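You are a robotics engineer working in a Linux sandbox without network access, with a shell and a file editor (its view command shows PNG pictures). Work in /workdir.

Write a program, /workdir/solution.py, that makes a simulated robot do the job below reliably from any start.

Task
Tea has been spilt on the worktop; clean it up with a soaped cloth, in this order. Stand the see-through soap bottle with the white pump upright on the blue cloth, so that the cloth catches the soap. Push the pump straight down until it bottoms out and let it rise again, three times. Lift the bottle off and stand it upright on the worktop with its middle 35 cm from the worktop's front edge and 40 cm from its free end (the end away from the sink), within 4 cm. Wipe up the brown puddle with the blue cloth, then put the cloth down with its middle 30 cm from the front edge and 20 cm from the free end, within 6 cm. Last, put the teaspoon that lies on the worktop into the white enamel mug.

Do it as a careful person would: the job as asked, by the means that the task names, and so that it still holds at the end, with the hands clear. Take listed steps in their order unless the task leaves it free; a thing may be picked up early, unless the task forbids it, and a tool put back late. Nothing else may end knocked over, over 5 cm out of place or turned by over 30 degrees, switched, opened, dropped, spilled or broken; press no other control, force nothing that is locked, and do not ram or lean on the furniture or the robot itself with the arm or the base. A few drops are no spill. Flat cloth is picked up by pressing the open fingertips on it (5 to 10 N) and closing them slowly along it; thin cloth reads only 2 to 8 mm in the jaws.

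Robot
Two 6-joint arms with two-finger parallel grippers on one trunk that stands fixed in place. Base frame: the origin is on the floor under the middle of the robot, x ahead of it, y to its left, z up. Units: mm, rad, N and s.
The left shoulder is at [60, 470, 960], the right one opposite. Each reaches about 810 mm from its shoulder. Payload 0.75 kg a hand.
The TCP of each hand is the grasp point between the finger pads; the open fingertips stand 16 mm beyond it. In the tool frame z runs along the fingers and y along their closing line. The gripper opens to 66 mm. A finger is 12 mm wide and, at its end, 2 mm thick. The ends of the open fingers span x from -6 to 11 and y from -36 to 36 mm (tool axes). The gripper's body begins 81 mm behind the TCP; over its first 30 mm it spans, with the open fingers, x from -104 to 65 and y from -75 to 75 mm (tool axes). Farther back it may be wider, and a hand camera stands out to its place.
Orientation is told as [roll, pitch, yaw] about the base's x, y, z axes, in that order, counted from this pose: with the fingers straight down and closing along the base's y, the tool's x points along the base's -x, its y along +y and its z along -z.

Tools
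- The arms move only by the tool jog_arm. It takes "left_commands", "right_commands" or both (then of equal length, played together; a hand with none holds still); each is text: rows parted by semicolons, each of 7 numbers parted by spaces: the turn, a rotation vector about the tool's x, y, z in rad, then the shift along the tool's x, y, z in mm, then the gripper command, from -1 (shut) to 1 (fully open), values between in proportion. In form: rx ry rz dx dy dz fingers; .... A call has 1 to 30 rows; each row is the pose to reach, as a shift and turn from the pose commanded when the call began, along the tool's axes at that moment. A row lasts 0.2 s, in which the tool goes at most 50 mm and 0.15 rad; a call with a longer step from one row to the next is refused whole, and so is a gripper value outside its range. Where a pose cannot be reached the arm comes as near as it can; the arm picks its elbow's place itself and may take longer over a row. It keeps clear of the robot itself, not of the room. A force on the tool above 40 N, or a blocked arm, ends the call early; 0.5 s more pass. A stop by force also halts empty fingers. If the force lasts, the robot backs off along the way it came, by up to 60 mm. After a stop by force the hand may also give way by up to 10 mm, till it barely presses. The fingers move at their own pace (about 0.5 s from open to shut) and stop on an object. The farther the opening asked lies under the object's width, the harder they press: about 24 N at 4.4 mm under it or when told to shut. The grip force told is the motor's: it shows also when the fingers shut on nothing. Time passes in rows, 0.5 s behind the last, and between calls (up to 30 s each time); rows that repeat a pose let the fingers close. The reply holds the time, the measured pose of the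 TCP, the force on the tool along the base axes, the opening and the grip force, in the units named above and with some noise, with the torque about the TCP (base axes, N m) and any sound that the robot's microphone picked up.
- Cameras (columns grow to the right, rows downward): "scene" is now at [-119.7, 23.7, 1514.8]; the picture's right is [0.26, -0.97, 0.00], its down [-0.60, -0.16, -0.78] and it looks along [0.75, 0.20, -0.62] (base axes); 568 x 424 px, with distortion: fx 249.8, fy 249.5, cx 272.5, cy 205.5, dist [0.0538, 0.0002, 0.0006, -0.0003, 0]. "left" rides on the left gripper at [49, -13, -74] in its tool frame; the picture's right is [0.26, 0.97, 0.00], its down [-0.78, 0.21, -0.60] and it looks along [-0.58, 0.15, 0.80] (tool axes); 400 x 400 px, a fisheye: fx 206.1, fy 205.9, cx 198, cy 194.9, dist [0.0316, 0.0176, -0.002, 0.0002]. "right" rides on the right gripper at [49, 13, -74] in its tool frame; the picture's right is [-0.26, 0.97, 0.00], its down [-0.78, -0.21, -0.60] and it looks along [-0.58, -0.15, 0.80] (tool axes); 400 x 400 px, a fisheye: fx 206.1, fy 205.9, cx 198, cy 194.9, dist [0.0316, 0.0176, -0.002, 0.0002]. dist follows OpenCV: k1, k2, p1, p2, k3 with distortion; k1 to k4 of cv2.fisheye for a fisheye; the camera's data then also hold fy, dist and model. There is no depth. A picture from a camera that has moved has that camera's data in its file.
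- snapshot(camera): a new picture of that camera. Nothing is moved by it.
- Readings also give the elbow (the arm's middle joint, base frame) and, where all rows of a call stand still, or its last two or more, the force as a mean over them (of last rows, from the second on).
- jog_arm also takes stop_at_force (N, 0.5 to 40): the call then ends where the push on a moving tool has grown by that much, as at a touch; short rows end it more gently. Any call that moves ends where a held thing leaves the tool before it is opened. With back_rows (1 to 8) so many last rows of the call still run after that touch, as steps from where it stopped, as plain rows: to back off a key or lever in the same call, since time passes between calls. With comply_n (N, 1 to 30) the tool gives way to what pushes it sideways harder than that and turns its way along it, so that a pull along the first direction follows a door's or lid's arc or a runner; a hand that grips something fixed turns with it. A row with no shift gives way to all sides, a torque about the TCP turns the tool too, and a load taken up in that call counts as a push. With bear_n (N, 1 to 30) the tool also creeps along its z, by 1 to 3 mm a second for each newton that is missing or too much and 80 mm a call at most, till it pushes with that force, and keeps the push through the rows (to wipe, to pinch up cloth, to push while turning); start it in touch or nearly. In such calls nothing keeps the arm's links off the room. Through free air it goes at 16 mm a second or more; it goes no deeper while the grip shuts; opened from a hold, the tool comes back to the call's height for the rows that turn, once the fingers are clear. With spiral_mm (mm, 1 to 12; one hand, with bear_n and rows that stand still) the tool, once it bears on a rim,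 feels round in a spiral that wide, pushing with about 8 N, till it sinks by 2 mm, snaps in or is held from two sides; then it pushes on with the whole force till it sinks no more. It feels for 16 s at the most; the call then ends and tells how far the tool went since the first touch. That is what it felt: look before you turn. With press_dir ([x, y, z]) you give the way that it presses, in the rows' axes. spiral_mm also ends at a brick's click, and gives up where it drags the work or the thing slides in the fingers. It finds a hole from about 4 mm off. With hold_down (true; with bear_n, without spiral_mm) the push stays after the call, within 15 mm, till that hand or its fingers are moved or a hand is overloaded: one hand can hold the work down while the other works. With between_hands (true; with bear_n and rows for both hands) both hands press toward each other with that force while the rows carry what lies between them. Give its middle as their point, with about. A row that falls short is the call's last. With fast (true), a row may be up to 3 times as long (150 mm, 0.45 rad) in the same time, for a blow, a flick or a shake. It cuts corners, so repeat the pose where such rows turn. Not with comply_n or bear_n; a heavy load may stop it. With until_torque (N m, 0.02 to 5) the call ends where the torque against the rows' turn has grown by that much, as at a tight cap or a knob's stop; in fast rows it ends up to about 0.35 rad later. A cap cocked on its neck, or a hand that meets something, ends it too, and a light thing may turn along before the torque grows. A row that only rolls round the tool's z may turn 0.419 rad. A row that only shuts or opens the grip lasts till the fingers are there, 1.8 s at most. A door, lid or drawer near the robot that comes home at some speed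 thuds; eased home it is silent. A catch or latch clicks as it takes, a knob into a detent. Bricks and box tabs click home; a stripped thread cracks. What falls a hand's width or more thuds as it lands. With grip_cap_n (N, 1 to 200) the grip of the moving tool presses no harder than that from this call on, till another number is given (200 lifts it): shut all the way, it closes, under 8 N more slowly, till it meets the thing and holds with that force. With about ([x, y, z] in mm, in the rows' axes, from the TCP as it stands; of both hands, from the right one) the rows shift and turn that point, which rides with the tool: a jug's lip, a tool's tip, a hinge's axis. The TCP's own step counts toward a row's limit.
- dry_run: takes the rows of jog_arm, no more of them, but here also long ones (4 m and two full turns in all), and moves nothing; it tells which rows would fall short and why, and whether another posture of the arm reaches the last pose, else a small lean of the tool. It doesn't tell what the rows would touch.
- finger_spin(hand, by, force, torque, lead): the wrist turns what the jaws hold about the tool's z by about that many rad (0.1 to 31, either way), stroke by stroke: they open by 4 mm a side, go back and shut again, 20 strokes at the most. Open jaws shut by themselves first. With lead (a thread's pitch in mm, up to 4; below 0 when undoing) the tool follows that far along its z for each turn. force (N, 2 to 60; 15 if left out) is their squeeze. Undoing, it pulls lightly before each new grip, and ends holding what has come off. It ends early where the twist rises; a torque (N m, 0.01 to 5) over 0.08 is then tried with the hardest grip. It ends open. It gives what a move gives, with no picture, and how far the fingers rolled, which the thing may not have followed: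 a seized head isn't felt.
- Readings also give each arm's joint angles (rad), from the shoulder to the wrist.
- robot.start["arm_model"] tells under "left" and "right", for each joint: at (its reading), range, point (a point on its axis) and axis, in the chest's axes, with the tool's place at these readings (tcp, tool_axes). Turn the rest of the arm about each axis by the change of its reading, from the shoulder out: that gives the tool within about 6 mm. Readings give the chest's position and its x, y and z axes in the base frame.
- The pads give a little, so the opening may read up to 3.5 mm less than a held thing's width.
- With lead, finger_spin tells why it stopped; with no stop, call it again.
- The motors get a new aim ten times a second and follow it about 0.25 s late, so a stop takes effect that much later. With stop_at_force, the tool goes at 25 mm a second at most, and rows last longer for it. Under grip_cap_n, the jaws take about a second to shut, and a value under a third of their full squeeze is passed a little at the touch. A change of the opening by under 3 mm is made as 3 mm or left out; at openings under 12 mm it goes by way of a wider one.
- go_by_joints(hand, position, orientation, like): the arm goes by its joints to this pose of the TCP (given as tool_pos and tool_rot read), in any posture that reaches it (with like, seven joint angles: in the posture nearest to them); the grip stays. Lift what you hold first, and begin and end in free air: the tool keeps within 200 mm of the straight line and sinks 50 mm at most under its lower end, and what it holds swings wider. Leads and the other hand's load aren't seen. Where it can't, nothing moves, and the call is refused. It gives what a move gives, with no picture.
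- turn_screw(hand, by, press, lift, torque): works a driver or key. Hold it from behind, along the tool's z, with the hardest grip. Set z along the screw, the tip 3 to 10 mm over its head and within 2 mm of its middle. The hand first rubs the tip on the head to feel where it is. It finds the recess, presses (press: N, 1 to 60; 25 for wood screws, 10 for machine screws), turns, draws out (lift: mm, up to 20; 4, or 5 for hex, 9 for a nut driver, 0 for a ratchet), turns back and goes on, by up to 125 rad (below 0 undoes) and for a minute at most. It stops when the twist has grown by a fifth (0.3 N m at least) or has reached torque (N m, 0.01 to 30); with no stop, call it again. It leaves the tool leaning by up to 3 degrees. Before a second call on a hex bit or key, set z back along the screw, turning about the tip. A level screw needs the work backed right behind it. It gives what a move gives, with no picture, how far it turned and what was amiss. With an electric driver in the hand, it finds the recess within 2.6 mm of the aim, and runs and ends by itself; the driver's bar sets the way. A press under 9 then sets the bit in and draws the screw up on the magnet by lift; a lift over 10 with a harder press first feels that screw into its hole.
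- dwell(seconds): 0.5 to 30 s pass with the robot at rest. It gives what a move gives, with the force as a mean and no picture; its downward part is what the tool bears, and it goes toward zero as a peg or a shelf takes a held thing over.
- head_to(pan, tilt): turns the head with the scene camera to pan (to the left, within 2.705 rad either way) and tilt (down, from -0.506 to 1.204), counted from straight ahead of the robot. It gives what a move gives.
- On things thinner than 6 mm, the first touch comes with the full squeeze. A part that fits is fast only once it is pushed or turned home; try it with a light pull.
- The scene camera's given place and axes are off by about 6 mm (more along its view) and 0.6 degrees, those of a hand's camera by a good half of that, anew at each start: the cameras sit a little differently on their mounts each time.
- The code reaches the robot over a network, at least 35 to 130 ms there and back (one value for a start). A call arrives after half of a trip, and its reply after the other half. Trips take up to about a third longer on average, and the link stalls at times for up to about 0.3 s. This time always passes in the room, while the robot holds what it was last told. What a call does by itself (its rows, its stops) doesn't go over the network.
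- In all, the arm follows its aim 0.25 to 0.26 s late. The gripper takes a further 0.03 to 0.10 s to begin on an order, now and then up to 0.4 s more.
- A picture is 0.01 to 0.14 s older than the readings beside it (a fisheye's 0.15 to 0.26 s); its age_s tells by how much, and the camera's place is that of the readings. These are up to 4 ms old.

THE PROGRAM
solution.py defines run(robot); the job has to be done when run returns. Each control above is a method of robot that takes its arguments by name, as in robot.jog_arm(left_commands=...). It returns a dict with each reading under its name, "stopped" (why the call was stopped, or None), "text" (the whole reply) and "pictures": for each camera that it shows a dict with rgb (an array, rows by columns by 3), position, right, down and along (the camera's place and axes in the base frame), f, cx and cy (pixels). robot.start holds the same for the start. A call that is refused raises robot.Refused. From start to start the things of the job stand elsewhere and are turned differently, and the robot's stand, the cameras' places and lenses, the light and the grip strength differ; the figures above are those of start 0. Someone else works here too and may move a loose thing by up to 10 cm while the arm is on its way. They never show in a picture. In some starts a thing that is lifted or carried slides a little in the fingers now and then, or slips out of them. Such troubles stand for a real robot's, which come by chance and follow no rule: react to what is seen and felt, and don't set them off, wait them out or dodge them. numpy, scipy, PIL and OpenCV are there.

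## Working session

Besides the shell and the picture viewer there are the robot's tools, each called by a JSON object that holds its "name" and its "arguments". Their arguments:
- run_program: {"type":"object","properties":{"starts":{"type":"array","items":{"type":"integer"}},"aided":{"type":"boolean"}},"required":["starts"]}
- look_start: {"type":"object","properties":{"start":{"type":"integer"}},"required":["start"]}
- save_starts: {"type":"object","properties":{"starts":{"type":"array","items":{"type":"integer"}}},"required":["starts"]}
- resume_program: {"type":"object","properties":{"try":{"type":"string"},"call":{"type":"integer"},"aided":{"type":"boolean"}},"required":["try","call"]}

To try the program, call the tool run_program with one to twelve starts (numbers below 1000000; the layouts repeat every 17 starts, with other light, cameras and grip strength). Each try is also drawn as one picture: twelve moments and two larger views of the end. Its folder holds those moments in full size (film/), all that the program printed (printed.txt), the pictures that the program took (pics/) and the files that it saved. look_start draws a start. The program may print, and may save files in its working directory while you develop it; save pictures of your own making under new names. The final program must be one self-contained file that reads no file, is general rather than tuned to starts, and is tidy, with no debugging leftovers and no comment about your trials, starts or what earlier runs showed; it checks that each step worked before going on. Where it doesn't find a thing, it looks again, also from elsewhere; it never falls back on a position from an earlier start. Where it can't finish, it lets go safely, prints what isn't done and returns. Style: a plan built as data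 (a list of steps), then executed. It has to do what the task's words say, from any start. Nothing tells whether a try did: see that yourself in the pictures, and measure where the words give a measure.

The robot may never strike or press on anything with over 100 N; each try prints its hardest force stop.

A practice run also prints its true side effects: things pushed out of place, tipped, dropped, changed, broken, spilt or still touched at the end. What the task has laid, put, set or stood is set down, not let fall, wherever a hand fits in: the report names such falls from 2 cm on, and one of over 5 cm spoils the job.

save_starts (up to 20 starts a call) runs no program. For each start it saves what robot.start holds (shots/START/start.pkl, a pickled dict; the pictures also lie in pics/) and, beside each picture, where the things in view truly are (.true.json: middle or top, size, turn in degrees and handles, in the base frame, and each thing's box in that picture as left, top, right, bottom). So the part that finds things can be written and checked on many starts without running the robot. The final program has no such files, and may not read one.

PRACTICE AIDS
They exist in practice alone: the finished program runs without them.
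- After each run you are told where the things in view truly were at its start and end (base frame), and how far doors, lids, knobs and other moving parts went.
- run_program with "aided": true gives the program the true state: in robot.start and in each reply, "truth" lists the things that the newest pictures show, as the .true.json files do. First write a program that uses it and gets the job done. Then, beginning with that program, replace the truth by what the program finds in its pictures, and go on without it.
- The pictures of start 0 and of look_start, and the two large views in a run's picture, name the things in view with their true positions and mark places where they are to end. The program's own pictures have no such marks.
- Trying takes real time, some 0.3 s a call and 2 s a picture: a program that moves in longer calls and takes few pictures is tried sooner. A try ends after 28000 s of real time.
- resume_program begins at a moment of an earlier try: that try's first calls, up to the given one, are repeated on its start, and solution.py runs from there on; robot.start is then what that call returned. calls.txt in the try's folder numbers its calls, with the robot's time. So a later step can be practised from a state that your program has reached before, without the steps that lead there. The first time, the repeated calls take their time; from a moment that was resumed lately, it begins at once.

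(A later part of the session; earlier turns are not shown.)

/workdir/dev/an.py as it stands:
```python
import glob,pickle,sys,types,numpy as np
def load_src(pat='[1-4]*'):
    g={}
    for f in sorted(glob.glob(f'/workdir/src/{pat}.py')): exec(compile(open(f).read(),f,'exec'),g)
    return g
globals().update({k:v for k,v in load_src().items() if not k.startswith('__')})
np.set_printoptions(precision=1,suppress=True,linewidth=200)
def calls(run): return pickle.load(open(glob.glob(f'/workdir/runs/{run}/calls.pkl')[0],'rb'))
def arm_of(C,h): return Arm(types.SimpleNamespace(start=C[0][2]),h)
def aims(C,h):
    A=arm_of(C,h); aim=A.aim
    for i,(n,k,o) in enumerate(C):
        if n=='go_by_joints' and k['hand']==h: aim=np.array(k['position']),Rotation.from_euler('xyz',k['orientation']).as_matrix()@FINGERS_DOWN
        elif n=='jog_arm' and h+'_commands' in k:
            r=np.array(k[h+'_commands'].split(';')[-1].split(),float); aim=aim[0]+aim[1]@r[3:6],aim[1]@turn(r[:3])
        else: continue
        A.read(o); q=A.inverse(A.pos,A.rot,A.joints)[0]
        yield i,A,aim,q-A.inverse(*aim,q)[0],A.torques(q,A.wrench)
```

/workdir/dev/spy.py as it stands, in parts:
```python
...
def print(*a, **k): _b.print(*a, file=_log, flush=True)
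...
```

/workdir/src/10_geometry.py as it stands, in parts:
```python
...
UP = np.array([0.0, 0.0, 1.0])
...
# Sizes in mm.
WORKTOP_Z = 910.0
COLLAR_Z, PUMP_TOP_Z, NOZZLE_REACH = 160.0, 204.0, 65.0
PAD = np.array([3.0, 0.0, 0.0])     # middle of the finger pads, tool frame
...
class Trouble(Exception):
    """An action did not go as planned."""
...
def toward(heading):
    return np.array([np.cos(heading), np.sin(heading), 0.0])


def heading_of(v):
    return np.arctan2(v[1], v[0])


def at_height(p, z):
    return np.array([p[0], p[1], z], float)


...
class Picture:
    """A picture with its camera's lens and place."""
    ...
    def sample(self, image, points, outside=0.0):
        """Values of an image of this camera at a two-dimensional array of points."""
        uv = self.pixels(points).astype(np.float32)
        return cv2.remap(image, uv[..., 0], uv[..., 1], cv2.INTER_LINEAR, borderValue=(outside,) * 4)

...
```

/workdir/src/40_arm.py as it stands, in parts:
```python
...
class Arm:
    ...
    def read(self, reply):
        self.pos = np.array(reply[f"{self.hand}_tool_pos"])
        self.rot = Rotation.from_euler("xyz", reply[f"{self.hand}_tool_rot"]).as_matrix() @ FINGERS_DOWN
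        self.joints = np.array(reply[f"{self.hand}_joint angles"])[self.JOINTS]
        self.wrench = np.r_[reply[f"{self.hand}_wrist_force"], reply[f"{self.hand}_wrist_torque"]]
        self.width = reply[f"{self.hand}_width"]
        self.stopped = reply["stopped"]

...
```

View /workdir/dev/z.png

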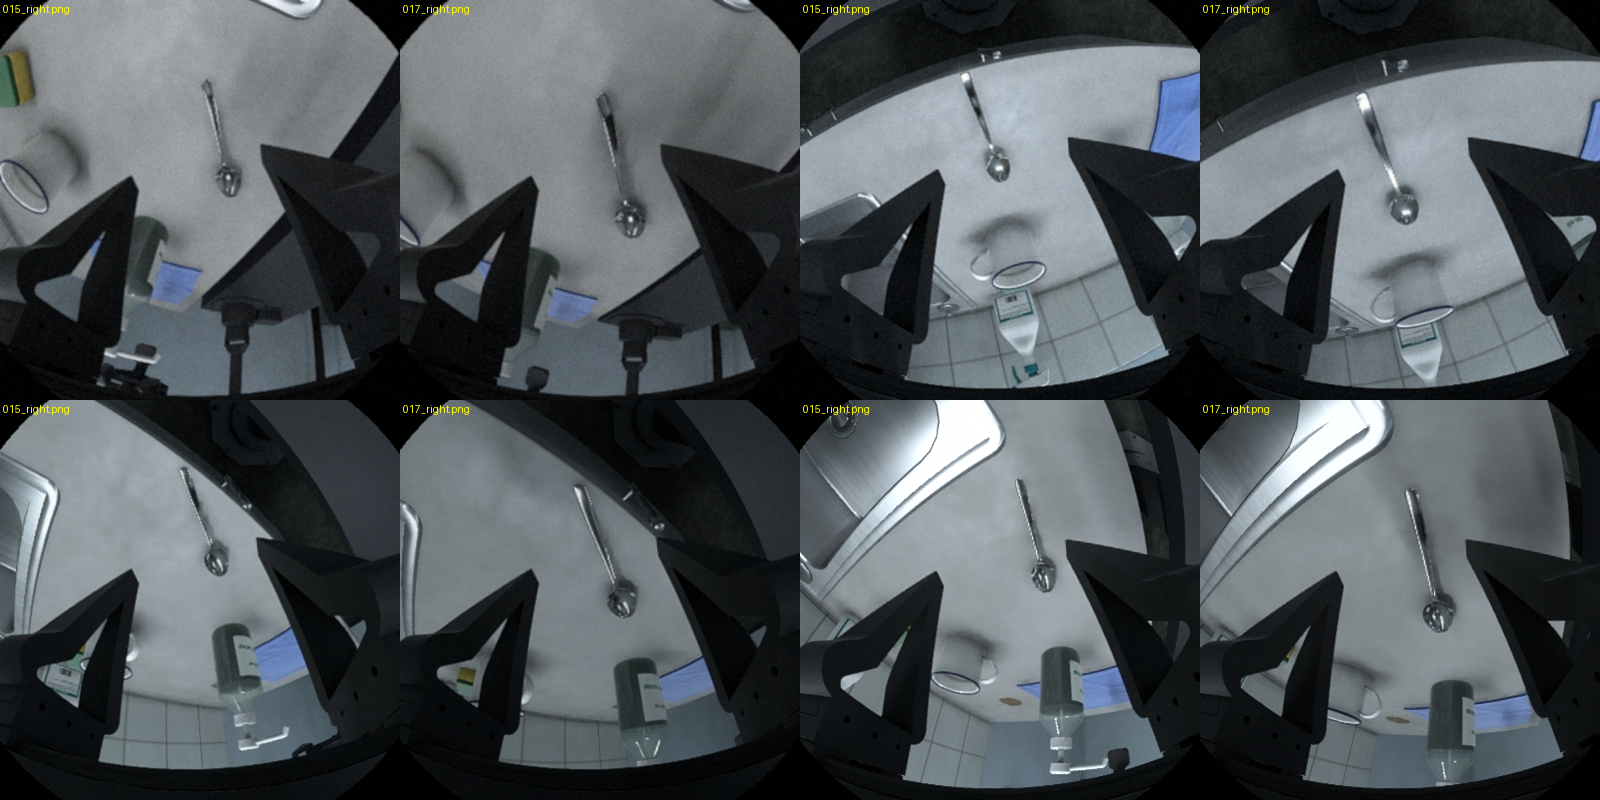

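```bash
cd /workdir && cat > src/30_scene.py <<'E'

# ---------------------------------------------------------------- finding things

class TopView:
    """A level square at height z, redrawn from a picture as seen from straight above."""

    def __init__(self, picture, z, middle=(600, 50), half=600, step=2.0):
        ticks = np.arange(-half, half + step, step)
        x, y = np.meshgrid(middle[0] + ticks, middle[1] + ticks, indexing="ij")
        self.points, self.step = np.dstack([x, y, np.full_like(x, z)]), step
        self.rgb = picture.sample(picture.rgb.astype(np.float32), self.points)
        self.grey = self.rgb.mean(-1)

    def patches(self, mask, least):
        """The connected parts of a mask that cover at least so many square mm, largest first."""
        labels, _ = ndimage.label(mask)
        areas = np.bincount(labels.ravel())[1:] * self.step ** 2
        return [labels == k + 1 for k in np.argsort(-areas) if areas[k] >= least]

    def grown(self, mask, by):
        return cv2.distanceTransform(np.uint8(~mask), cv2.DIST_L2, 3) * self.step <= by

    def offsets(self, half):
        ticks = np.arange(-round(half / self.step), round(half / self.step) + 1) * self.step
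        return np.meshgrid(ticks, ticks, indexing="ij")

    def mean_over(self, image, shape):
        """For each place, the mean of the image over a shape laid there."""
        return cv2.filter2D(image, -1, np.float32(shape / shape.sum()))

    def peak(self, score):
        k = np.unravel_index(np.argmax(score), score.shape)
        return self.points[k], float(score[k])

    def blue(self):
        red, green, blue = np.moveaxis(self.rgb, -1, 0)
        return (blue > 1.45 * red + 8) & (blue > 1.25 * green + 5)


class Worktop:
    """The worktop's colour, and its front corner at the free end with the edges that meet there."""

    def __init__(self, picture):
        view = TopView(picture, WORKTOP_Z)
        cloth = view.patches(view.blue(), 4000)
        if not cloth:
            raise Trouble("the worktop with the cloth is not in view")
        cloth, middle = cloth[0], view.points[cloth[0]].mean(0)
        self.colour = np.median(view.rgb[view.grown(cloth, 40) & ~view.grown(cloth, 10)], 0)
        image = picture.rgb.astype(np.float32) / np.float32(self.colour)

        def step_across(start, along, outward, length, depth):
            """The strongest straight change of colour that is met going outward from a line."""
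            far, side = np.meshgrid(np.arange(0, depth, 2.0), np.arange(0, length, 6.0), indexing="ij")
            colours = picture.sample(image, start + far[..., None] * outward + side[..., None] * along, np.nan)
            colours[colours[..., 2] > 1.4 * colours[..., 0]] = np.nan
            change = np.nan_to_num(colours[:-4] - colours[4:]).clip(-0.5, 0.5)
            strength = np.linalg.norm(np.median(change, 1), axis=1) * (np.nan_to_num(colours[:-4]).mean((1, 2)) > 0.6)
            return strength.max(), 2.0 * np.argmax(strength) + 4

        fits = [(*step_across(middle + 100 * toward(a + np.pi / 2), toward(a - np.pi / 2), -toward(a), 550, 450), a)
                for a in np.arange(-0.2, 0.2, 0.005)]
        front_contrast, front, angle = max(fits)
        self.back, self.along = toward(angle), toward(angle - np.pi / 2)
        start = middle - front * self.back
        end_contrast, end = step_across(start + 10 * self.back, self.back, -self.along, 330, 500)
        self.corner = start - end * self.along
        if min(front_contrast, end_contrast) < 0.08:
            raise Trouble("the worktop's edges are not clear")

    def place(self, from_front, from_end):
        return self.corner + from_front * self.back + from_end * self.along

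    def holds(self, points, margin=0.0):
        """Whether points lie over the free part of the worktop, at least margin from its edges."""
        depth, length = (points - self.corner) @ self.back, (points - self.corner) @ self.along
        return (depth > margin) & (depth < WORKTOP_DEPTH - margin) & (length > margin) & (length < WORKTOP_LENGTH)


def find_cloth(picture, worktop):
    """The middle of the blue cloth, and the places on the worktop that it covers."""
    view = TopView(picture, WORKTOP_Z + 5)
    patches = view.patches(view.blue() & worktop.holds(view.points, -60), 4000)
    if not patches:
        raise Trouble("the cloth is not in view")
    covered = view.points[ndimage.binary_fill_holes(patches[0])]
    return covered.mean(0), covered


def find_tea(picture, worktop, least):
    """The places on the worktop that are covered by brown patches of at least so many square mm."""
    view = TopView(picture, WORKTOP_Z)
    red, green, blue = np.moveaxis(cv2.GaussianBlur(view.rgb, (0, 0), 1.5) / worktop.colour + 0.05, -1, 0)
    brown = (red > 1.22 * blue) & (red > 1.03 * green) & (red > 0.45) & worktop.holds(view.points, 10)
    sponge = view.grown(ndimage.binary_opening((green > 1.2 * red) & (green > 1.15 * blue), iterations=3), 50)
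    patches = [patch for patch in view.patches(brown, least) if not (patch & sponge).any()]
    return view.points[np.any(patches, 0)] if patches else np.empty((0, 3))


def find_bottle(picture, worktop):
    """The pose of the standing bottle's collar, by its white pump head over a dark body."""
    view = TopView(picture, WORKTOP_Z + PUMP_TOP_Z - 4)
    white = view.rgb.min(-1) / np.float32(worktop.colour.mean())
    radius = np.hypot(*view.offsets(30))
    head = view.mean_over(white, radius < 11) - view.mean_over(white, (radius > 20) & (radius < 30))
    body = [TopView(picture, WORKTOP_Z + z) for z in (25, 50, 75, 100, 120)]
    dark = np.mean([level.mean_over(np.float32(level.grey < 0.55 * worktop.colour.mean()), radius < 28)
                    for level in body], 0)
    top, score = view.peak(head.clip(0, 0.5) * dark * worktop.holds(view.points, 20))
    if score < 0.06:
        raise Trouble("the bottle is not in view")
    headings = np.arange(0, 2 * np.pi, 0.05)
    rays = np.array([[top - 6 * UP + r * toward(a) for r in range(20, 60, 3)] for a in headings])
    nozzle = headings[np.argmax(picture.sample(picture.rgb.min(-1).astype(np.float32), rays).mean(1))]
    return np.r_[at_height(top, WORKTOP_Z + COLLAR_Z), 0, 0, nozzle]


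def find_mug(picture, worktop, middle=(600, 50), half=600, step=2.0):
    """The middle of the mug's rim, a thin dark blue ring."""
    view = TopView(picture, WORKTOP_Z + MUG_HEIGHT - 1, middle, half, step)
    red = np.log(view.rgb[..., 0] + 20)
    width = 2 * round(5 / step) + 1
    line = cv2.morphologyEx(red, cv2.MORPH_BLACKHAT, cv2.getStructuringElement(cv2.MORPH_ELLIPSE, (width,) * 2))
    line = np.minimum(line, 0.25) / 0.25
    radius = np.hypot(*view.offsets(60))
    ring = view.mean_over(line, abs(radius - MUG_RADIUS) < 1.7) - view.mean_over(line, abs(radius - MUG_RADIUS - 10) < 3)
    light = view.mean_over(view.grey, radius < 30) > 0.5 * worktop.colour.mean()
    rim, score = view.peak(ring * light * worktop.holds(view.points, 20))
    print('mug score', score)
    if score < 0.3:
        raise Trouble("the mug is not in view")
    return rim


def find_spoon(picture, worktop, middle=(600, 50), half=600, step=2.0, headings=np.arange(0, 2 * np.pi, 0.07)):
    """The middle of the lying spoon, and the heading from its handle to its bowl."""
    view = TopView(picture, WORKTOP_Z + 7, middle, half, step)
    size = 2 * round(25 / step) + 1
    ground = cv2.medianBlur(np.uint8(view.grey), size).astype(np.float32)
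    busy = np.minimum(abs(view.grey - ground) / (ground + 10), 0.25) / 0.25
    busy *= worktop.holds(view.points, 4)
    plain = cv2.medianBlur(np.uint8(view.blue() * 255), size) == 0
    plain &= (ground > 0.5 * worktop.colour.mean()) & worktop.holds(view.points, -10)
    x, y = view.offsets(100)
    best = None, -1, None
    for heading in headings:
        along, across = x * np.cos(heading) + y * np.sin(heading), abs(y * np.cos(heading) - x * np.sin(heading))
        bowl = np.hypot((along - 48) / 22, across / 14)
        handle = np.hypot(np.maximum(abs(along + 20) - 46, 0), across)
        around = (handle > 11) & (bowl > 1.55) & ((handle < 20) | (bowl < 2.1))
        score = np.sqrt(view.mean_over(busy, bowl < 1).clip(0) * view.mean_over(busy, handle < 4).clip(0))
        place, score = view.peak((score - 1.5 * view.mean_over(busy, around)) * plain)
        if score > best[1]:
            best = place, score, heading
    print('spoon score', best[1])
    if best[1] < 0.25:
        raise Trouble("the spoon is not in view")
    return best[0], best[2]
E
python - <<'E'
s=open('/workdir/src/10_geometry.py').read()
s=s.replace("WORKTOP_Z = 910.0\n","WORKTOP_Z, WORKTOP_DEPTH, WORKTOP_LENGTH = 910.0, 600.0, 800.0\nMUG_HEIGHT, MUG_RADIUS = 80.0, 41.5\n")
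open('/workdir/src/10_geometry.py','w').write(s)
E
cat > dev/t10.py <<'E'
from an import *
import json,time,io,contextlib
rng=[int(a) for a in sys.argv[1:]] or sorted(int(p.split('/')[-1]) for p in glob.glob('/workdir/shots/*'))
for s in rng:
    T={t['name']:t for t in json.load(open(f'/workdir/shots/{s}/pics/000_scene.true.json'))['things']}
    st=pickle.load(open(f'/workdir/shots/{s}/start.pkl','rb')); P=Picture(st['pictures']['scene']); out=[s]
    c=np.array(T['microfibre cloth']['centre']); t0=time.time(); f=io.StringIO()
    with contextlib.redirect_stdout(f):
      try:
        W=Worktop(P); out+=['corner',(W.corner-c-[-166,229,0])[:2],round(np.degrees(heading_of(W.back)),1)]
        out+=['cloth',(find_cloth(P,W)[0]-c)[:2]]
        tea=find_tea(P,W,300); out+=['tea',(tea.mean(0)-c)[:2],len(tea)*4]
        b=find_bottle(P,W); out+=['bot',b[:2]-T['soap pump bottle']['centre'][:2],round(np.degrees(b[5]))]
        m=T['enamel mug']; mc=np.array(m['centre']); out+=['mug',(find_mug(P,W)-mc)[:2]]
        p,h=find_spoon(P,W); out+=['sp',(p-T['teaspoon']['centre'])[:2],round((np.degrees(h)-T['teaspoon']['yaw']+180)%360-180)]
      except Trouble as e: out+=[e]
    print(*out,[round(float(l.split()[-1]),2) for l in f.getvalue().splitlines()],round(time.time()-t0,1))
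E
cd dev && python t10.py
```

```text
0 corner [-6.9 -6.9] 1.7 cloth [ 3.1 -0.5] tea [230.5  -6.4] 3088 bot [-34.   0.] 0 the mug is not in view [0.19] 1.1
1 corner [-8.4 13.6] 1.4 cloth [ 2.4 15.2] tea [230.8   8.1] 3316 bot [-34.   8.] 6 mug [13. -4.] sp [ 0. 11.] 0 [0.33, 0.79] 6.3
2 corner [-10.8   8.5] 1.1 cloth [-5.2 11. ] tea [217.3   2.6] 3024 bot [-46.   8.] 0 mug [-3. 25.] sp [-1. 13.] 0 [0.44, 0.7] 6.6
3 corner [11.1  2.8] 0.3 cloth [19.1  0. ] tea [248.8 -10.3] 3088 bot [34. -6.] 175 the mug is not in view [0.2] 0.9
4 corner [-4.8 -4.9] 1.1 cloth [ 4.8 -0.3] tea [230.7  -9.2] 3096 bot [-34.   0.] 0 the mug is not in view [0.24] 0.9
5 corner [-16.8  14.7] 1.7 cloth [-1. 15.] tea [228.9   8. ] 3384 bot [ 8. 18.] 192 the mug is not in view [0.24] 0.9
6 corner [-12.8   6.2] 0.9 cloth [-0.2  4.2] tea [226.2  -6.4] 3316 bot [-38.  -2.] 3 mug [13.  5.] sp [-7.  1.] -2 [0.33, 0.64] 6.1
7 corner [-20.8 -17.7] 1.4 cloth [-10.1 -10.3] tea [211.7 -19.7] 3056 bot [-12. -10.] 172 the mug is not in view [0.29] 1.0
8 corner [-18.   -6.1] 0.9 cloth [-11.1  -0.1] tea [210.1  -9.3] 3096 bot [-56.   2.] 358 the mug is not in view [0.27] 0.8
9 corner [-24.3   1. ] 2.0 cloth [-17.    8.2] tea [204.5   2.4] 3120 bot [-16.  16.] 189 mug [ 4. 11.] sp [-13.   9.] 0 [0.37, 0.58] 6.2
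10 corner [ 4.3 15.2] 0.9 cloth [13.  14.7] tea [240.8   6.9] 3172 bot [-30.   6.] 6 the mug is not in view [0.24] 0.9
11 corner [-11.  -21.1] 1.4 cloth [ -6.5 -11.4] tea [212.1 -20.6] 2964 bot [-10.  -2.] 186 the mug is not in view [0.27] 0.9
12 corner [-25.2   5.4] 2.0 cloth [-12.   10.5] tea [210.    4.7] 3104 bot [-50.   6.] 6 mug [-7. 26.] sp [-10.  10.] -1 [0.52, 0.66] 5.9
13 corner [-9.2 16.2] 1.7 cloth [ 2.6 16.3] tea [233.5  10.7] 3340 bot [10. 18.] 189 the mug is not in view [0.24] 1.0
14 corner [-3.4  6.9] 1.1 cloth [6.  9.1] tea [232.5   2. ] 3168 bot [18. 14.] 189 the mug is not in view [0.2] 0.9
15 corner [-11.4   0.6] 1.7 cloth [0.2 7.4] tea [224.9   0.5] 3164 bot [ 0. 14.] 189 mug [16. 13.] sp [1. 8.] 0 [0.31, 0.77] 6.1
16 corner [ 0.4 -3.9] 0.3 cloth [ 4.6 -0.3] tea [227.4 -10.6] 2968 bot [-8. -2.] 178 the mug is not in view [0.29] 0.9
```

```bash
cd /workdir/dev && cat > t11.py <<'E'
from an import *
import json
from PIL import Image
ims=[];ims2=[]
for s in (0,3,4,5,9,14):
    T={t['name']:t for t in json.load(open(f'/workdir/shots/{s}/pics/000_scene.true.json'))['things']}
    st=pickle.load(open(f'/workdir/shots/{s}/start.pkl','rb')); P=Picture(st['pictures']['scene'])
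    V=TopView(P,989,T['enamel mug']['centre'],80,0.64); ims.append(np.uint8(V.rgb[::-1,::-1]))
    c=np.array(T['microfibre cloth']['centre'])
    X,Y=np.meshgrid(c[0]+np.arange(-110,-230,-1.),c[1]+np.linspace(300,-600,251*6),indexing='ij')
    im=P.sample(P.rgb,np.dstack([X,Y,0*X+910])); im[56,::6]=(255,0,0); ims2.append(im)
Image.fromarray(np.vstack([np.hstack(ims),*ims2])).save('z.png')
E
python t11.py
```

```text
(no output)
```

View /workdir/dev/z.png

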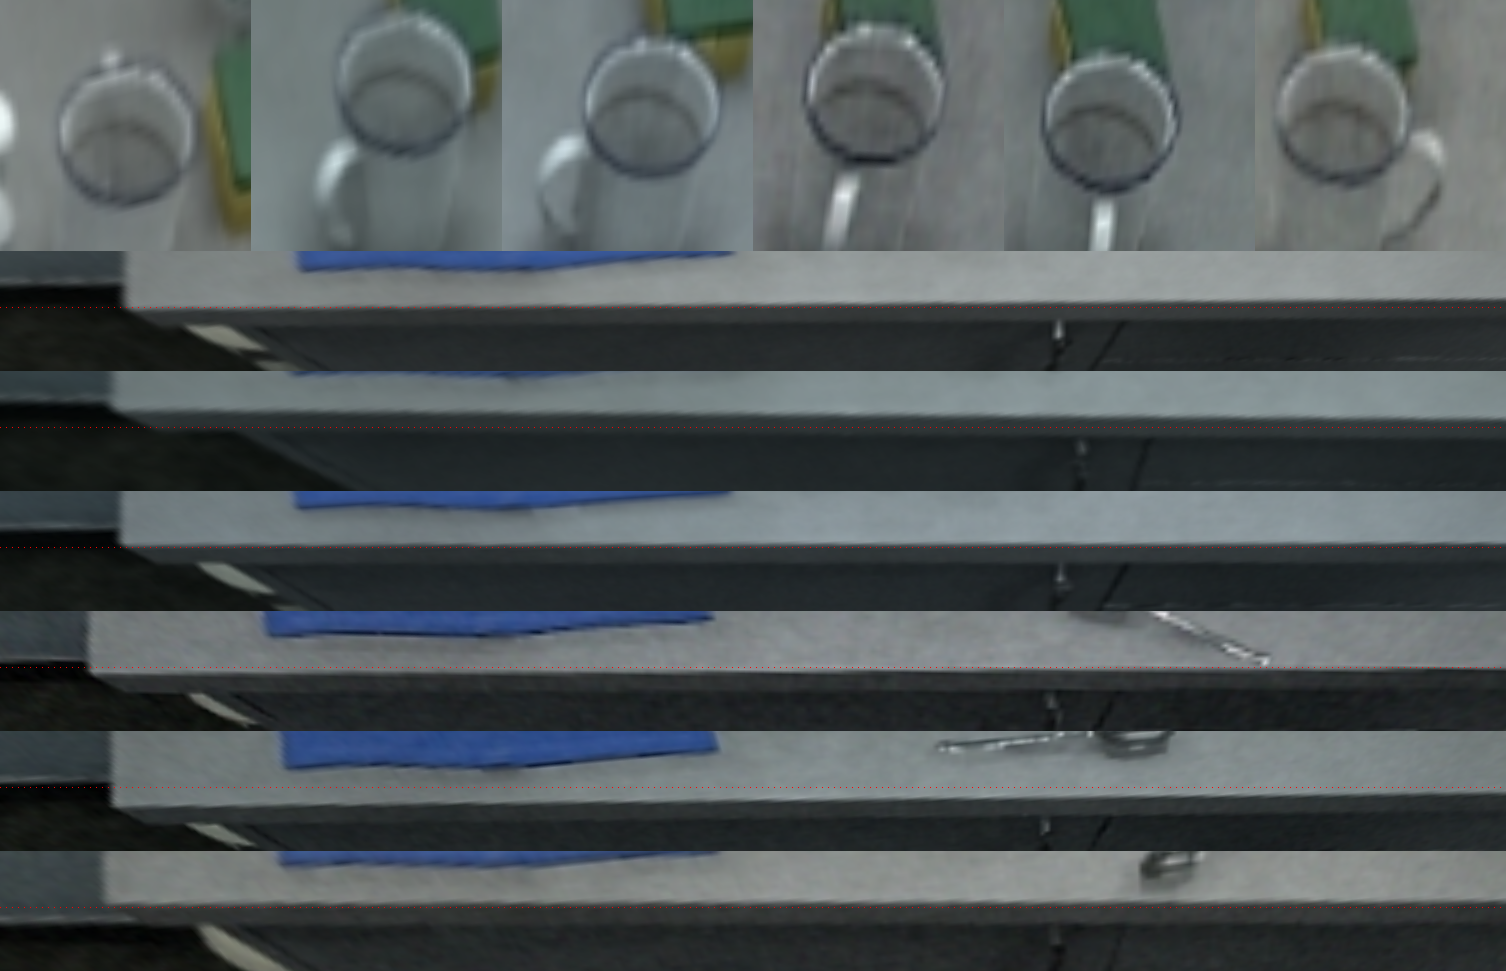

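```bash
cd /workdir && cat > src/30_scene.py <<'E'

# ---------------------------------------------------------------- finding things

class TopView:
    """A level square at height z, redrawn from a picture as seen from straight above."""

    def __init__(self, picture, z, middle, half=440, step=2.0):
        self.step = step
        x, y = self.offsets(half)
        self.points = np.dstack([middle[0] + x, middle[1] + y, np.full_like(x, z)])
        self.rgb = picture.sample(picture.rgb.astype(np.float32), self.points)
        self.grey = self.rgb.mean(-1)

    def offsets(self, half):
        ticks = np.arange(-round(half / self.step), round(half / self.step) + 1) * self.step
        return np.meshgrid(ticks, ticks, indexing="ij")

    def patches(self, mask, least):
        """The connected parts of a mask that cover at least so many square mm, largest first."""
        labels, _ = ndimage.label(mask)
        areas = np.bincount(labels.ravel())[1:] * self.step ** 2
        return [labels == k + 1 for k in np.argsort(-areas) if areas[k] >= least]

    def grown(self, mask, by):
        return cv2.distanceTransform(np.uint8(~mask), cv2.DIST_L2, 3) * self.step <= by

    def beside(self, image, offset):
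        """For each place, the image's value at an offset from it."""
        shift = np.float32([[1, 0, -offset[1] / self.step], [0, 1, -offset[0] / self.step]])
        return cv2.warpAffine(image, shift, image.shape[::-1], borderMode=cv2.BORDER_REPLICATE)

    def mean_over(self, image, shape):
        """For each place, the mean of the image over a shape laid there."""
        return cv2.filter2D(np.float32(image), -1, np.float32(shape / shape.sum()))

    def peak(self, score):
        k = np.unravel_index(np.argmax(score), score.shape)
        return self.points[k], float(score[k])


def is_blue(rgb):
    red, green, blue = np.moveaxis(np.float32(rgb), -1, 0)
    return (blue > 1.45 * red + 8) & (blue > 1.25 * green + 5)


class Worktop:
    """The worktop's colour, and its front corner at the free end with the edges that meet there."""

    def __init__(self, picture):
        view = TopView(picture, WORKTOP_Z, (600, 0), 700)
        patches = view.patches(is_blue(view.rgb), 4000)
        if not patches:
            raise Trouble("the worktop with the cloth is not in view")
        cloth = view.points[patches[0]].mean(0)
        self.colour = np.median(view.rgb[view.grown(patches[0], 40) & ~view.grown(patches[0], 10)], 0)
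        image = np.float32(picture.rgb / self.colour)
        image[ndimage.binary_dilation(is_blue(picture.rgb), iterations=3) | (image.max(-1) == 0)] = np.nan

        def edge(start, along, length, outward):
            """Contrast and distance of the strongest straight edge that lies outward from a line."""
            far, side = np.meshgrid(np.arange(0, 500, 2.0), np.arange(0, length, 6.0), indexing="ij")
            colours = picture.sample(image, start + far[..., None] * outward + side[..., None] * along, np.nan)
            steps = np.nan_to_num(colours[:-2] - colours[2:]).clip(-0.3, 0.3).mean(1)
            light = np.nan_to_num(colours[:-2], nan=1.0).mean((1, 2)) > 0.55
            contrast = np.linalg.norm(steps, axis=1) * np.minimum.accumulate(light)
            return contrast.max(), 2.0 * np.argmax(contrast) + 2

        front_contrast, front, angle = max(
            (*edge(cloth + 100 * toward(a + np.pi / 2), toward(a - np.pi / 2), 600, -toward(a)), a)
            for a in np.arange(-0.2, 0.2, 0.005))
        self.back, self.along = toward(angle), toward(angle - np.pi / 2)
        end_contrast, end = edge(cloth - (front - 10) * self.back, self.back, 330, -self.along)
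        print('edge', front_contrast), print('edge', end_contrast)
        if min(front_contrast, end_contrast) < 0.05:
            raise Trouble("the worktop's edges are not clear")
        self.corner = cloth - front * self.back - end * self.along
        self.middle = self.place(WORKTOP_DEPTH / 2, WORKTOP_LENGTH / 2)

    def place(self, from_front, from_end):
        return self.corner + from_front * self.back + from_end * self.along

    def holds(self, points, margin=0.0):
        """Whether points lie over the worktop beside the sink, at least margin from its edges."""
        depth, length = (points - self.corner) @ self.back, (points - self.corner) @ self.along
        return (depth > margin) & (depth < WORKTOP_DEPTH - margin) & (length > margin) & (length < WORKTOP_LENGTH)


def find_cloth(picture, worktop):
    """The places on the worktop that the blue cloth covers."""
    view = TopView(picture, WORKTOP_Z + 5, worktop.middle)
    patches = view.patches(is_blue(view.rgb) & worktop.holds(view.points, -40), 4000)
    if not patches:
        raise Trouble("the cloth is not in view")
    return view.points[ndimage.binary_fill_holes(patches[0])]


def find_tea(picture, worktop, least):
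    """The places on the worktop that are covered by brown patches of at least so many square mm."""
    view = TopView(picture, WORKTOP_Z, worktop.middle)
    red, green, blue = np.moveaxis(cv2.GaussianBlur(view.rgb, (0, 0), 1.5) / worktop.colour + 0.05, -1, 0)
    brown = (red > 1.22 * blue) & (red > 1.03 * green) & (red > 0.45) & worktop.holds(view.points, 10)
    sponge = view.grown(ndimage.binary_opening((green > 1.2 * red) & (green > 1.15 * blue), iterations=3), 50)
    patches = [patch for patch in view.patches(brown, least) if not (patch & sponge).any()]
    return view.points[np.any(patches, 0)] if patches else np.empty((0, 3))


def find_bottle(picture, worktop):
    """The pose of the standing bottle's collar, by its white head and collar over a dark body."""
    def level(z):
        return TopView(picture, WORKTOP_Z + z, worktop.middle)

    view = level(PUMP_TOP_Z - 4)
    radius = np.hypot(*view.offsets(30))
    light = worktop.colour.mean()
    white = view.rgb.min(-1) / light
    head = view.mean_over(white, radius < 11) - view.mean_over(white, (radius > 20) & (radius < 30))
    collar = view.mean_over(level(COLLAR_Z + 4).grey / light, radius < 14)
    body = np.mean([view.mean_over(level(z).grey < 0.6 * light, radius < 28) for z in (10, 40, 70, 100)], 0)
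    top, score = view.peak(head.clip(0) * collar.clip(0, 1) ** 2 * body * worktop.holds(view.points, 20))
    print('bottle', score)
    if score < 0.06:
        raise Trouble("the bottle is not in view")
    headings = np.arange(0, 2 * np.pi, 0.05)
    rays = np.array([[top - 6 * UP + r * toward(a) for r in range(20, 60, 3)] for a in headings])
    nozzle = headings[np.argmax(picture.sample(np.float32(picture.rgb.min(-1)), rays).mean(1))]
    return np.r_[at_height(top, WORKTOP_Z + COLLAR_Z), 0, 0, nozzle]


def find_mug(picture, worktop, near=None):
    """The middle of the mug's rim: a thin dark ring round a light inside."""
    view = TopView(picture, WORKTOP_Z + MUG_HEIGHT - 1, *((worktop.middle,) if near is None else (near, 200, 1.0)))
    red = np.log(cv2.GaussianBlur(view.rgb[..., 0], (0, 0), 1 / view.step) + 20)
    score = 0
    for angle in np.arange(40) * np.pi / 20:
        inside, ring, outside = (view.beside(red, (MUG_RADIUS + 0.5 + d) * toward(angle)) for d in (-5.5, 0, 5.5))
        score += (np.tanh((inside - ring) / 0.1) + np.tanh((outside - ring) / 0.1)) / 80
    light = view.mean_over(view.grey, np.hypot(*view.offsets(30)) < 30) > 0.5 * worktop.colour.mean()
    rim, score = view.peak(score * light * worktop.holds(view.points, 20))
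    print('mug score', score)
    if score < 0.3:
        raise Trouble("the mug is not in view")
    return rim


def find_spoon(picture, worktop, near=None):
    """The middle of the lying spoon, and the heading from its handle to its bowl."""
    view = TopView(picture, WORKTOP_Z + 7, *((worktop.middle,) if near is None else (near, 220, 1.0)))
    size = 2 * round(25 / view.step) + 1
    ground = np.float32(cv2.medianBlur(np.uint8(view.grey), size))
    busy = np.minimum(abs(view.grey - ground) / (ground + 10), 0.25) / 0.25 * worktop.holds(view.points, 4)
    plain = (ground > 0.5 * np.median(ground[worktop.holds(view.points)])) & worktop.holds(view.points, -10)
    x, y = view.offsets(100)

    def match(heading):
        along, across = x * np.cos(heading) + y * np.sin(heading), y * np.cos(heading) - x * np.sin(heading)
        bowl = np.hypot((along - 48) / 22, across / 14)
        handle = np.hypot(np.maximum(abs(along + 20) - 46, 0), across)
        around = (handle > 11) & (bowl > 1.55) & ((handle < 20) | (bowl < 2.1))
        score = np.sqrt(view.mean_over(busy, bowl < 1).clip(0) * view.mean_over(busy, handle < 4).clip(0))
        return *view.peak((score - 1.5 * view.mean_over(busy, around)) * plain), heading

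    rough = max(map(match, np.arange(0, 2 * np.pi, 0.1)), key=lambda found: found[1])[2]
    middle, score, heading = max(map(match, rough + np.arange(-3, 4) * 0.02), key=lambda found: found[1])
    print('spoon score', score)
    if score < 0.3:
        raise Trouble("the spoon is not in view")
    return middle, heading
E
sed -i 's/find_cloth(P,W)\[0\]/find_cloth(P,W).mean(0)/' dev/t10.py; cd dev && python t10.py
```

```text
0 corner [-1.6 -4.2] 0.9 cloth [ 3.  -0.4] tea [230.6  -6.3] 3076 bot [10.4  0.3] 180 mug [-4.6  0.3] sp [ 6.4 -0.7] 2 [0.52, 0.37, 0.27, 0.37, 0.74] 2.0
1 corner [-1.9 17.2] 0.3 cloth [ 2.4 15.1] tea [230.6   7.9] 3308 bot [12.1 10.8] 180 mug [15.1 -3.2] sp [ 0.1 11.8] 0 [0.52, 0.46, 0.31, 0.36, 0.78] 2.1
2 corner [-7.4 11.2] 0.3 cloth [-5.2 11.1] tea [217.3   2.8] 3044 bot [0.5 8.7] 180 mug [-2.5 25.7] sp [-2.5 11.7] -1 [0.52, 0.43, 0.26, 0.67, 0.74] 2.0
3 corner [15.4  4.6] -0.3 cloth [19.2 -0. ] tea [248.8 -10.4] 3100 bot [25.4 -4.9] 178 mug [223.4 -71.9] sp [12.4 -3.9] 1 [0.52, 0.29, 0.28, 0.32, 0.7] 2.1
4 corner [ 0.6 -2.3] 0.3 cloth [ 4.9 -0.3] tea [230.8  -9.3] 3100 bot [12.6  1.3] 180 mug [240.6 -76.7] sp [  85.6 -312.7] 78 [0.52, 0.41, 0.28, 0.36, 0.64] 1.9
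5 corner [-8.3 18.5] 0.6 cloth [-1.  15.2] tea [228.9   7.8] 3412 bot [13.7  9.5] 180 mug [212.7 -30.5] sp [-2.3  6.5] 1 [0.52, 0.46, 0.35, 0.33, 0.53] 2.0
6 corner [-2.2  7.8] -0.3 cloth [-0.2  4.2] tea [226.2  -6.3] 3320 bot [ 9.8 -1.7] 180 mug [208.8 -84.7] sp [-7.2 -0.7] 0 [0.52, 0.45, 0.32, 0.39, 0.65] 2.0
7 corner [-10.4 -16.1] 0.3 cloth [-10.1 -10.3] tea [211.7 -19.6] 3060 bot [-6.4 -4.6] 180 mug [-19.4 -16.6] sp [273.6 181.4] 102 [0.52, 0.39, 0.3, 0.44, 0.62] 2.0
8 corner [-7.5 -2.6] -0.3 cloth [-11.2  -0.2] tea [210.1  -9.3] 3096 bot [-11.5   1.9] 180 mug [-4.5 -1.1] sp [251.5 217.9] -76 [0.52, 0.43, 0.31, 0.57, 0.63] 2.0
9 corner [-20.9   1.6] 1.1 cloth [-17.2   8.2] tea [204.6   2.3] 3104 bot [-9.   9.7] 180 mug [ 5.  12.7] sp [-14.    8.7] -1 [0.52, 0.44, 0.31, 0.54, 0.57] 2.0
10 corner [ 9.7 17.9] 0.0 cloth [13.1 14.7] tea [240.8   6.8] 3160 bot [17.7  9.9] 180 mug [235.7 -55.1] sp [  70.7 -103.1] 54 [0.52, 0.4, 0.24, 0.41, 0.66] 2.0
11 corner [ -5.7 -18.4] 0.6 cloth [ -6.4 -11.7] tea [212.1 -20.7] 2948 bot [-1.7 -5.4] 180 mug [-21.7  -3.4] sp [-0.7 -5.4] 1 [0.52, 0.36, 0.29, 0.6, 0.7] 2.1
12 corner [-14.7   7.1] 0.9 cloth [-12.1  10.7] tea [210.    4.7] 3084 bot [-2.8  9.6] 180 mug [-7.8 25.6] sp [-10.8  11.6] -1 [0.52, 0.46, 0.31, 0.72, 0.67] 1.9
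13 corner [-5.8 18.9] 0.9 cloth [ 2.7 16.3] tea [233.4  10.4] 3344 bot [18.2 11.4] 180 mug [188.2 -54.6] sp [376.2  47.4] 71 [0.52, 0.41, 0.31, 0.4, 0.48] 2.0
14 corner [2.  9.6] 0.3 cloth [5.9 9. ] tea [232.4   2.4] 3164 bot [12.   5.1] 178 mug [10.  24.1] sp [6.  9.1] 0 [0.52, 0.34, 0.3, 0.39, 0.69] 2.0
15 corner [-3.   4.3] 0.6 cloth [0.2 7.4] tea [224.9   0.7] 3164 bot [7.  9.3] 183 mug [17.  14.3] sp [4.  7.3] 1 [0.52, 0.45, 0.31, 0.53, 0.77] 2.1
16 corner [ 6.9 -0.5] -0.9 cloth [ 4.7 -0.3] tea [227.4 -10.6] 2968 bot [ 0.9 -0.9] 178 mug [-9.1 16.1] sp [306.9 157.1] 66 [0.52, 0.34, 0.29, 0.65, 0.63] 2.1
```

{"name": "save_starts", "arguments": {"starts": [100,101,102,103,104,105,106,107,108,109,110,111,112,113,114,115,116,117,118,119]}}

```text
shots/100: start.pkl, pics/000_scene.true.json, pics/000_right.true.json, pics/000_left.true.json
shots/101: start.pkl, pics/000_scene.true.json, pics/000_right.true.json, pics/000_left.true.json
shots/102: start.pkl, pics/000_scene.true.json, pics/000_right.true.json, pics/000_left.true.json
shots/103: start.pkl, pics/000_scene.true.json, pics/000_right.true.json, pics/000_left.true.json
shots/104: start.pkl, pics/000_scene.true.json, pics/000_right.true.json, pics/000_left.true.json
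shots/105: start.pkl, pics/000_scene.true.json, pics/000_right.true.json, pics/000_left.true.json
shots/106: start.pkl, pics/000_scene.true.json, pics/000_right.true.json, pics/000_left.true.json
shots/107: start.pkl, pics/000_scene.true.json, pics/000_right.true.json, pics/000_left.true.json
shots/108: start.pkl, pics/000_scene.true.json, pics/000_right.true.json, pics/000_left.true.json
shots/109: start.pkl, pics/000_scene.true.json, pics/000_right.true.json, pics/000_left.true.json
shots/110: start.pkl, pics/000_scene.true.json, pics/000_right.true.json, pics/000_left.true.json
shots/111: start.pkl, pics/000_scene.true.json, pics/000_right.true.json, pics/000_left.true.json
shots/112: start.pkl, pics/000_scene.true.json, pics/000_right.true.json, pics/000_left.true.json
shots/113: start.pkl, pics/000_scene.true.json, pics/000_right.true.json, pics/000_left.true.json
shots/114: start.pkl, pics/000_scene.true.json, pics/000_right.true.json, pics/000_left.true.json
shots/115: start.pkl, pics/000_scene.true.json, pics/000_right.true.json, pics/000_left.true.json
shots/116: start.pkl, pics/000_scene.true.json, pics/000_right.true.json, pics/000_left.true.json
shots/117: start.pkl, pics/000_scene.true.json, pics/000_right.true.json, pics/000_left.true.json
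shots/118: start.pkl, pics/000_scene.true.json, pics/000_right.true.json, pics/000_left.true.json
shots/119: start.pkl, pics/000_scene.true.json, pics/000_right.true.json, pics/000_left.true.json
```

{"name": "save_starts", "arguments": {"starts": [120,121,122,123,124,125,126,127,128,129,130,131,132,133,134,135,136,137,138,139]}}

```text
shots/120: start.pkl, pics/000_scene.true.json, pics/000_right.true.json, pics/000_left.true.json
shots/121: start.pkl, pics/000_scene.true.json, pics/000_right.true.json, pics/000_left.true.json
shots/122: start.pkl, pics/000_scene.true.json, pics/000_right.true.json, pics/000_left.true.json
shots/123: start.pkl, pics/000_scene.true.json, pics/000_right.true.json, pics/000_left.true.json
shots/124: start.pkl, pics/000_scene.true.json, pics/000_right.true.json, pics/000_left.true.json
shots/125: start.pkl, pics/000_scene.true.json, pics/000_right.true.json, pics/000_left.true.json
shots/126: start.pkl, pics/000_scene.true.json, pics/000_right.true.json, pics/000_left.true.json
shots/127: start.pkl, pics/000_scene.true.json, pics/000_right.true.json, pics/000_left.true.json
shots/128: start.pkl, pics/000_scene.true.json, pics/000_right.true.json, pics/000_left.true.json
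shots/129: start.pkl, pics/000_scene.true.json, pics/000_right.true.json, pics/000_left.true.json
shots/130: start.pkl, pics/000_scene.true.json, pics/000_right.true.json, pics/000_left.true.json
shots/131: start.pkl, pics/000_scene.true.json, pics/000_right.true.json, pics/000_left.true.json
shots/132: start.pkl, pics/000_scene.true.json, pics/000_right.true.json, pics/000_left.true.json
shots/133: start.pkl, pics/000_scene.true.json, pics/000_right.true.json, pics/000_left.true.json
shots/134: start.pkl, pics/000_scene.true.json, pics/000_right.true.json, pics/000_left.true.json
shots/135: start.pkl, pics/000_scene.true.json, pics/000_right.true.json, pics/000_left.true.json
shots/136: start.pkl, pics/000_scene.true.json, pics/000_right.true.json, pics/000_left.true.json
shots/137: start.pkl, pics/000_scene.true.json, pics/000_right.true.json, pics/000_left.true.json
shots/138: start.pkl, pics/000_scene.true.json, pics/000_right.true.json, pics/000_left.true.json
shots/139: start.pkl, pics/000_scene.true.json, pics/000_right.true.json, pics/000_left.true.json
```

```bash
cd /workdir && python - <<'E'
s=open('src/30_scene.py').read()
a=s.index('def find_mug'); 
s=s[:a]+'''def find_mug(picture, worktop, near=None):
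    """The middle of the mug's rim: a thin dark ring round a plain, light inside."""
    view = TopView(picture, WORKTOP_Z + MUG_HEIGHT - 1, *((worktop.middle,) if near is None else (near, 200, 1.0)))
    red = np.log(cv2.GaussianBlur(view.rgb[..., 0], (0, 0), 1 / view.step) + 20)
    ring = 0
    for outward in map(toward, np.arange(40) * np.pi / 20):
        inside, on, outside = (view.beside(red, (MUG_RADIUS + d) * outward) for d in (-5.5, 0, 5.5))
        before, after = (view.beside(red, MUG_RADIUS * outward + d * np.cross(UP, outward)) for d in (-4, 4))
        across = np.maximum(inside - on, 0) + np.clip(outside - on, 0, np.maximum(inside - on, 0))
        ring += np.tanh(np.maximum(across - abs(before - after), 0) / 0.15) / 40
    radius = np.hypot(*view.offsets(32))
    clutter = view.mean_over(np.maximum(view.busy(), view.odd(worktop)), radius < 32)
    rim, score = view.peak((ring - 0.6 * clutter) * worktop.holds(view.points, 20))
    print('mug score', score)
    if score < 0.2:
        raise Trouble("the mug is not in view")
    return rim


def find_spoon(picture, worktop, near=None):
    """The middle of the lying spoon, and the heading from its handle to its bowl."""
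    view = TopView(picture, WORKTOP_Z + 7, *((worktop.middle,) if near is None else (near, 220, 1.0)))
    inside = worktop.holds(view.points, 6)
    busy = view.busy() * inside
    clutter = np.maximum(busy, view.odd(worktop)) * inside
    x, y = view.offsets(100)

    def match(heading):
        along, across = x * np.cos(heading) + y * np.sin(heading), y * np.cos(heading) - x * np.sin(heading)
        bowl = np.hypot((along - 48) / 22, across / 14)
        handle = np.hypot(np.maximum(abs(along + 20) - 46, 0), across)
        around = (handle > 10) & (bowl > 1.5) & ((handle < 20) | (bowl < 2.1))
        score = np.sqrt(view.mean_over(busy, bowl < 1).clip(0) * view.mean_over(busy, handle < 3.5).clip(0))
        return *view.peak(score - 2 * view.mean_over(clutter, around)), heading

    rough = max(map(match, np.arange(0, 2 * np.pi, 0.1)), key=lambda found: found[1])[2]
    middle, score, heading = max(map(match, rough + np.arange(-3, 4) * 0.02), key=lambda found: found[1])
    print('spoon score', score)
    if score < 0.3:
        raise Trouble("the spoon is not in view")
    return middle, heading
'''
s=s.replace('''    def peak(self, score):''','''    def busy(self):
        """How far each place stands out from its surroundings, from 0 to 1."""
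        ground = np.float32(cv2.medianBlur(np.uint8(self.grey), 2 * round(25 / self.step) + 1))
        return np.clip(abs(self.grey - ground) / (ground + 10) / 0.2 - 0.25, 0, 1)

    def odd(self, worktop):
        """Where the colour is plainly not the worktop's."""
        colours = np.log(cv2.GaussianBlur(self.rgb, (0, 0), 2 / self.step) + 10)
        colours -= np.median(colours[worktop.holds(self.points) & (self.grey > 45)], 0)
        return (np.ptp(colours, axis=-1) > 0.2) | (colours.mean(-1) < -0.6)

    def peak(self, score):''')
open('src/30_scene.py','w').write(s)
E
cat > dev/t12.py <<'E'
import an
from an import *
import json,time,io,contextlib
rng=[int(a) for a in sys.argv[1:]] or sorted(int(p.split('/')[-1]) for p in glob.glob('/workdir/shots/*'))
maps=[]; pk=TopView.peak
def peak(s,sc): maps.append((s.points,sc)); return pk(s,sc)
TopView.peak=peak
def margin(c,r):
    pts=maps[0][0]; sc=np.max([m[1] for m in maps],0); maps.clear(); d=np.hypot(*(pts[...,:2]-c[:2]).transpose(2,0,1))
    f=np.where(d>r,sc,-9); k=np.unravel_index(f.argmax(),f.shape)
    return round(float(sc[d<35].max()),2),round(float(f.max()),2),pts[k][:2].round()
res={}
for s in rng:
    T={t['name']:t for t in json.load(open(f'/workdir/shots/{s}/pics/000_scene.true.json'))['things']}
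    st=pickle.load(open(f'/workdir/shots/{s}/start.pkl','rb')); P=Picture(st['pictures']['scene'])
    with contextlib.redirect_stdout(io.StringIO()):
        W=Worktop(P)
        for n,f,r in (('soap pump bottle',find_bottle,35),('enamel mug',find_mug,35),('teaspoon',find_spoon,90)):
            try: f(P,W)
            except Trouble: pass
            if n in T: res.setdefault(n,[]).append((s,*margin(np.array(T[n]['centre']),r)))
            maps.clear()
for n,v in res.items():
    print(n,'true min/median',min(x[1] for x in v),np.median([x[1] for x in v]),'false max',max(x[2] for x in v))
    print('  worst',*sorted(v,key=lambda x:x[1]-x[2])[:5],sep='\n   ')
E
cd dev && time python t12.py
```

```text
soap pump bottle true min/median 0.23 0.3 false max 0.22
  worst
   (102, 0.3, 0.22, array([486.,  20.]))
   (3, 0.28, 0.17, array([485., 115.]))
   (107, 0.23, 0.09, array([415.,  20.]))
   (125, 0.23, 0.07, array([407.,  25.]))
   (101, 0.24, 0.07, array([410.,  71.]))
enamel mug true min/median 0.34 0.51 false max 0.44
  worst
   (3, 0.39, 0.44, array([589., -55.]))
   (13, 0.34, 0.31, array([ 780., -181.]))
   (139, 0.48, 0.44, array([585., -57.]))
   (105, 0.41, 0.35, array([ 770., -107.]))
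   (117, 0.46, 0.4, array([ 755., -228.]))
teaspoon true min/median 0.44 0.7 false max 0.68
  worst
   (16, 0.53, 0.68, array([689.,  95.]))
   (8, 0.57, 0.68, array([648., -44.]))
   (123, 0.44, 0.54, array([697.,  26.]))
   (4, 0.51, 0.61, array([ 441., -319.]))
   (110, 0.6, 0.68, array([ 436., -366.]))
real	1m51.897s
user	1m50.144s
sys	0m7.322s
```

```bash
cd /workdir/dev && cat > t11.py <<'E'
from an import *
import json
from PIL import Image
ims=[];ims2=[]
for s,f in ((13,(780,-181)),(105,(770,-107)),(117,(755,-228))):
    T={t['name']:t for t in json.load(open(f'/workdir/shots/{s}/pics/000_scene.true.json'))['things']}
    st=pickle.load(open(f'/workdir/shots/{s}/start.pkl','rb')); P=Picture(st['pictures']['scene'])
    for c in (T['enamel mug']['centre'],f):
        V=TopView(P,989,c,80,0.64); ims.append(np.uint8(V.rgb[::-1,::-1]))
        l=np.log(V.rgb+10); ims2.append(np.uint8(np.clip(128+800*(l[...,2]-l[...,1]-np.median(l[...,2]-l[...,1])),0,255))[::-1,::-1,None].repeat(3,2))
Image.fromarray(np.vstack([np.hstack(ims),np.hstack(ims2)])).save('z.png')
E
python t11.py
```

```text
(no output)
```

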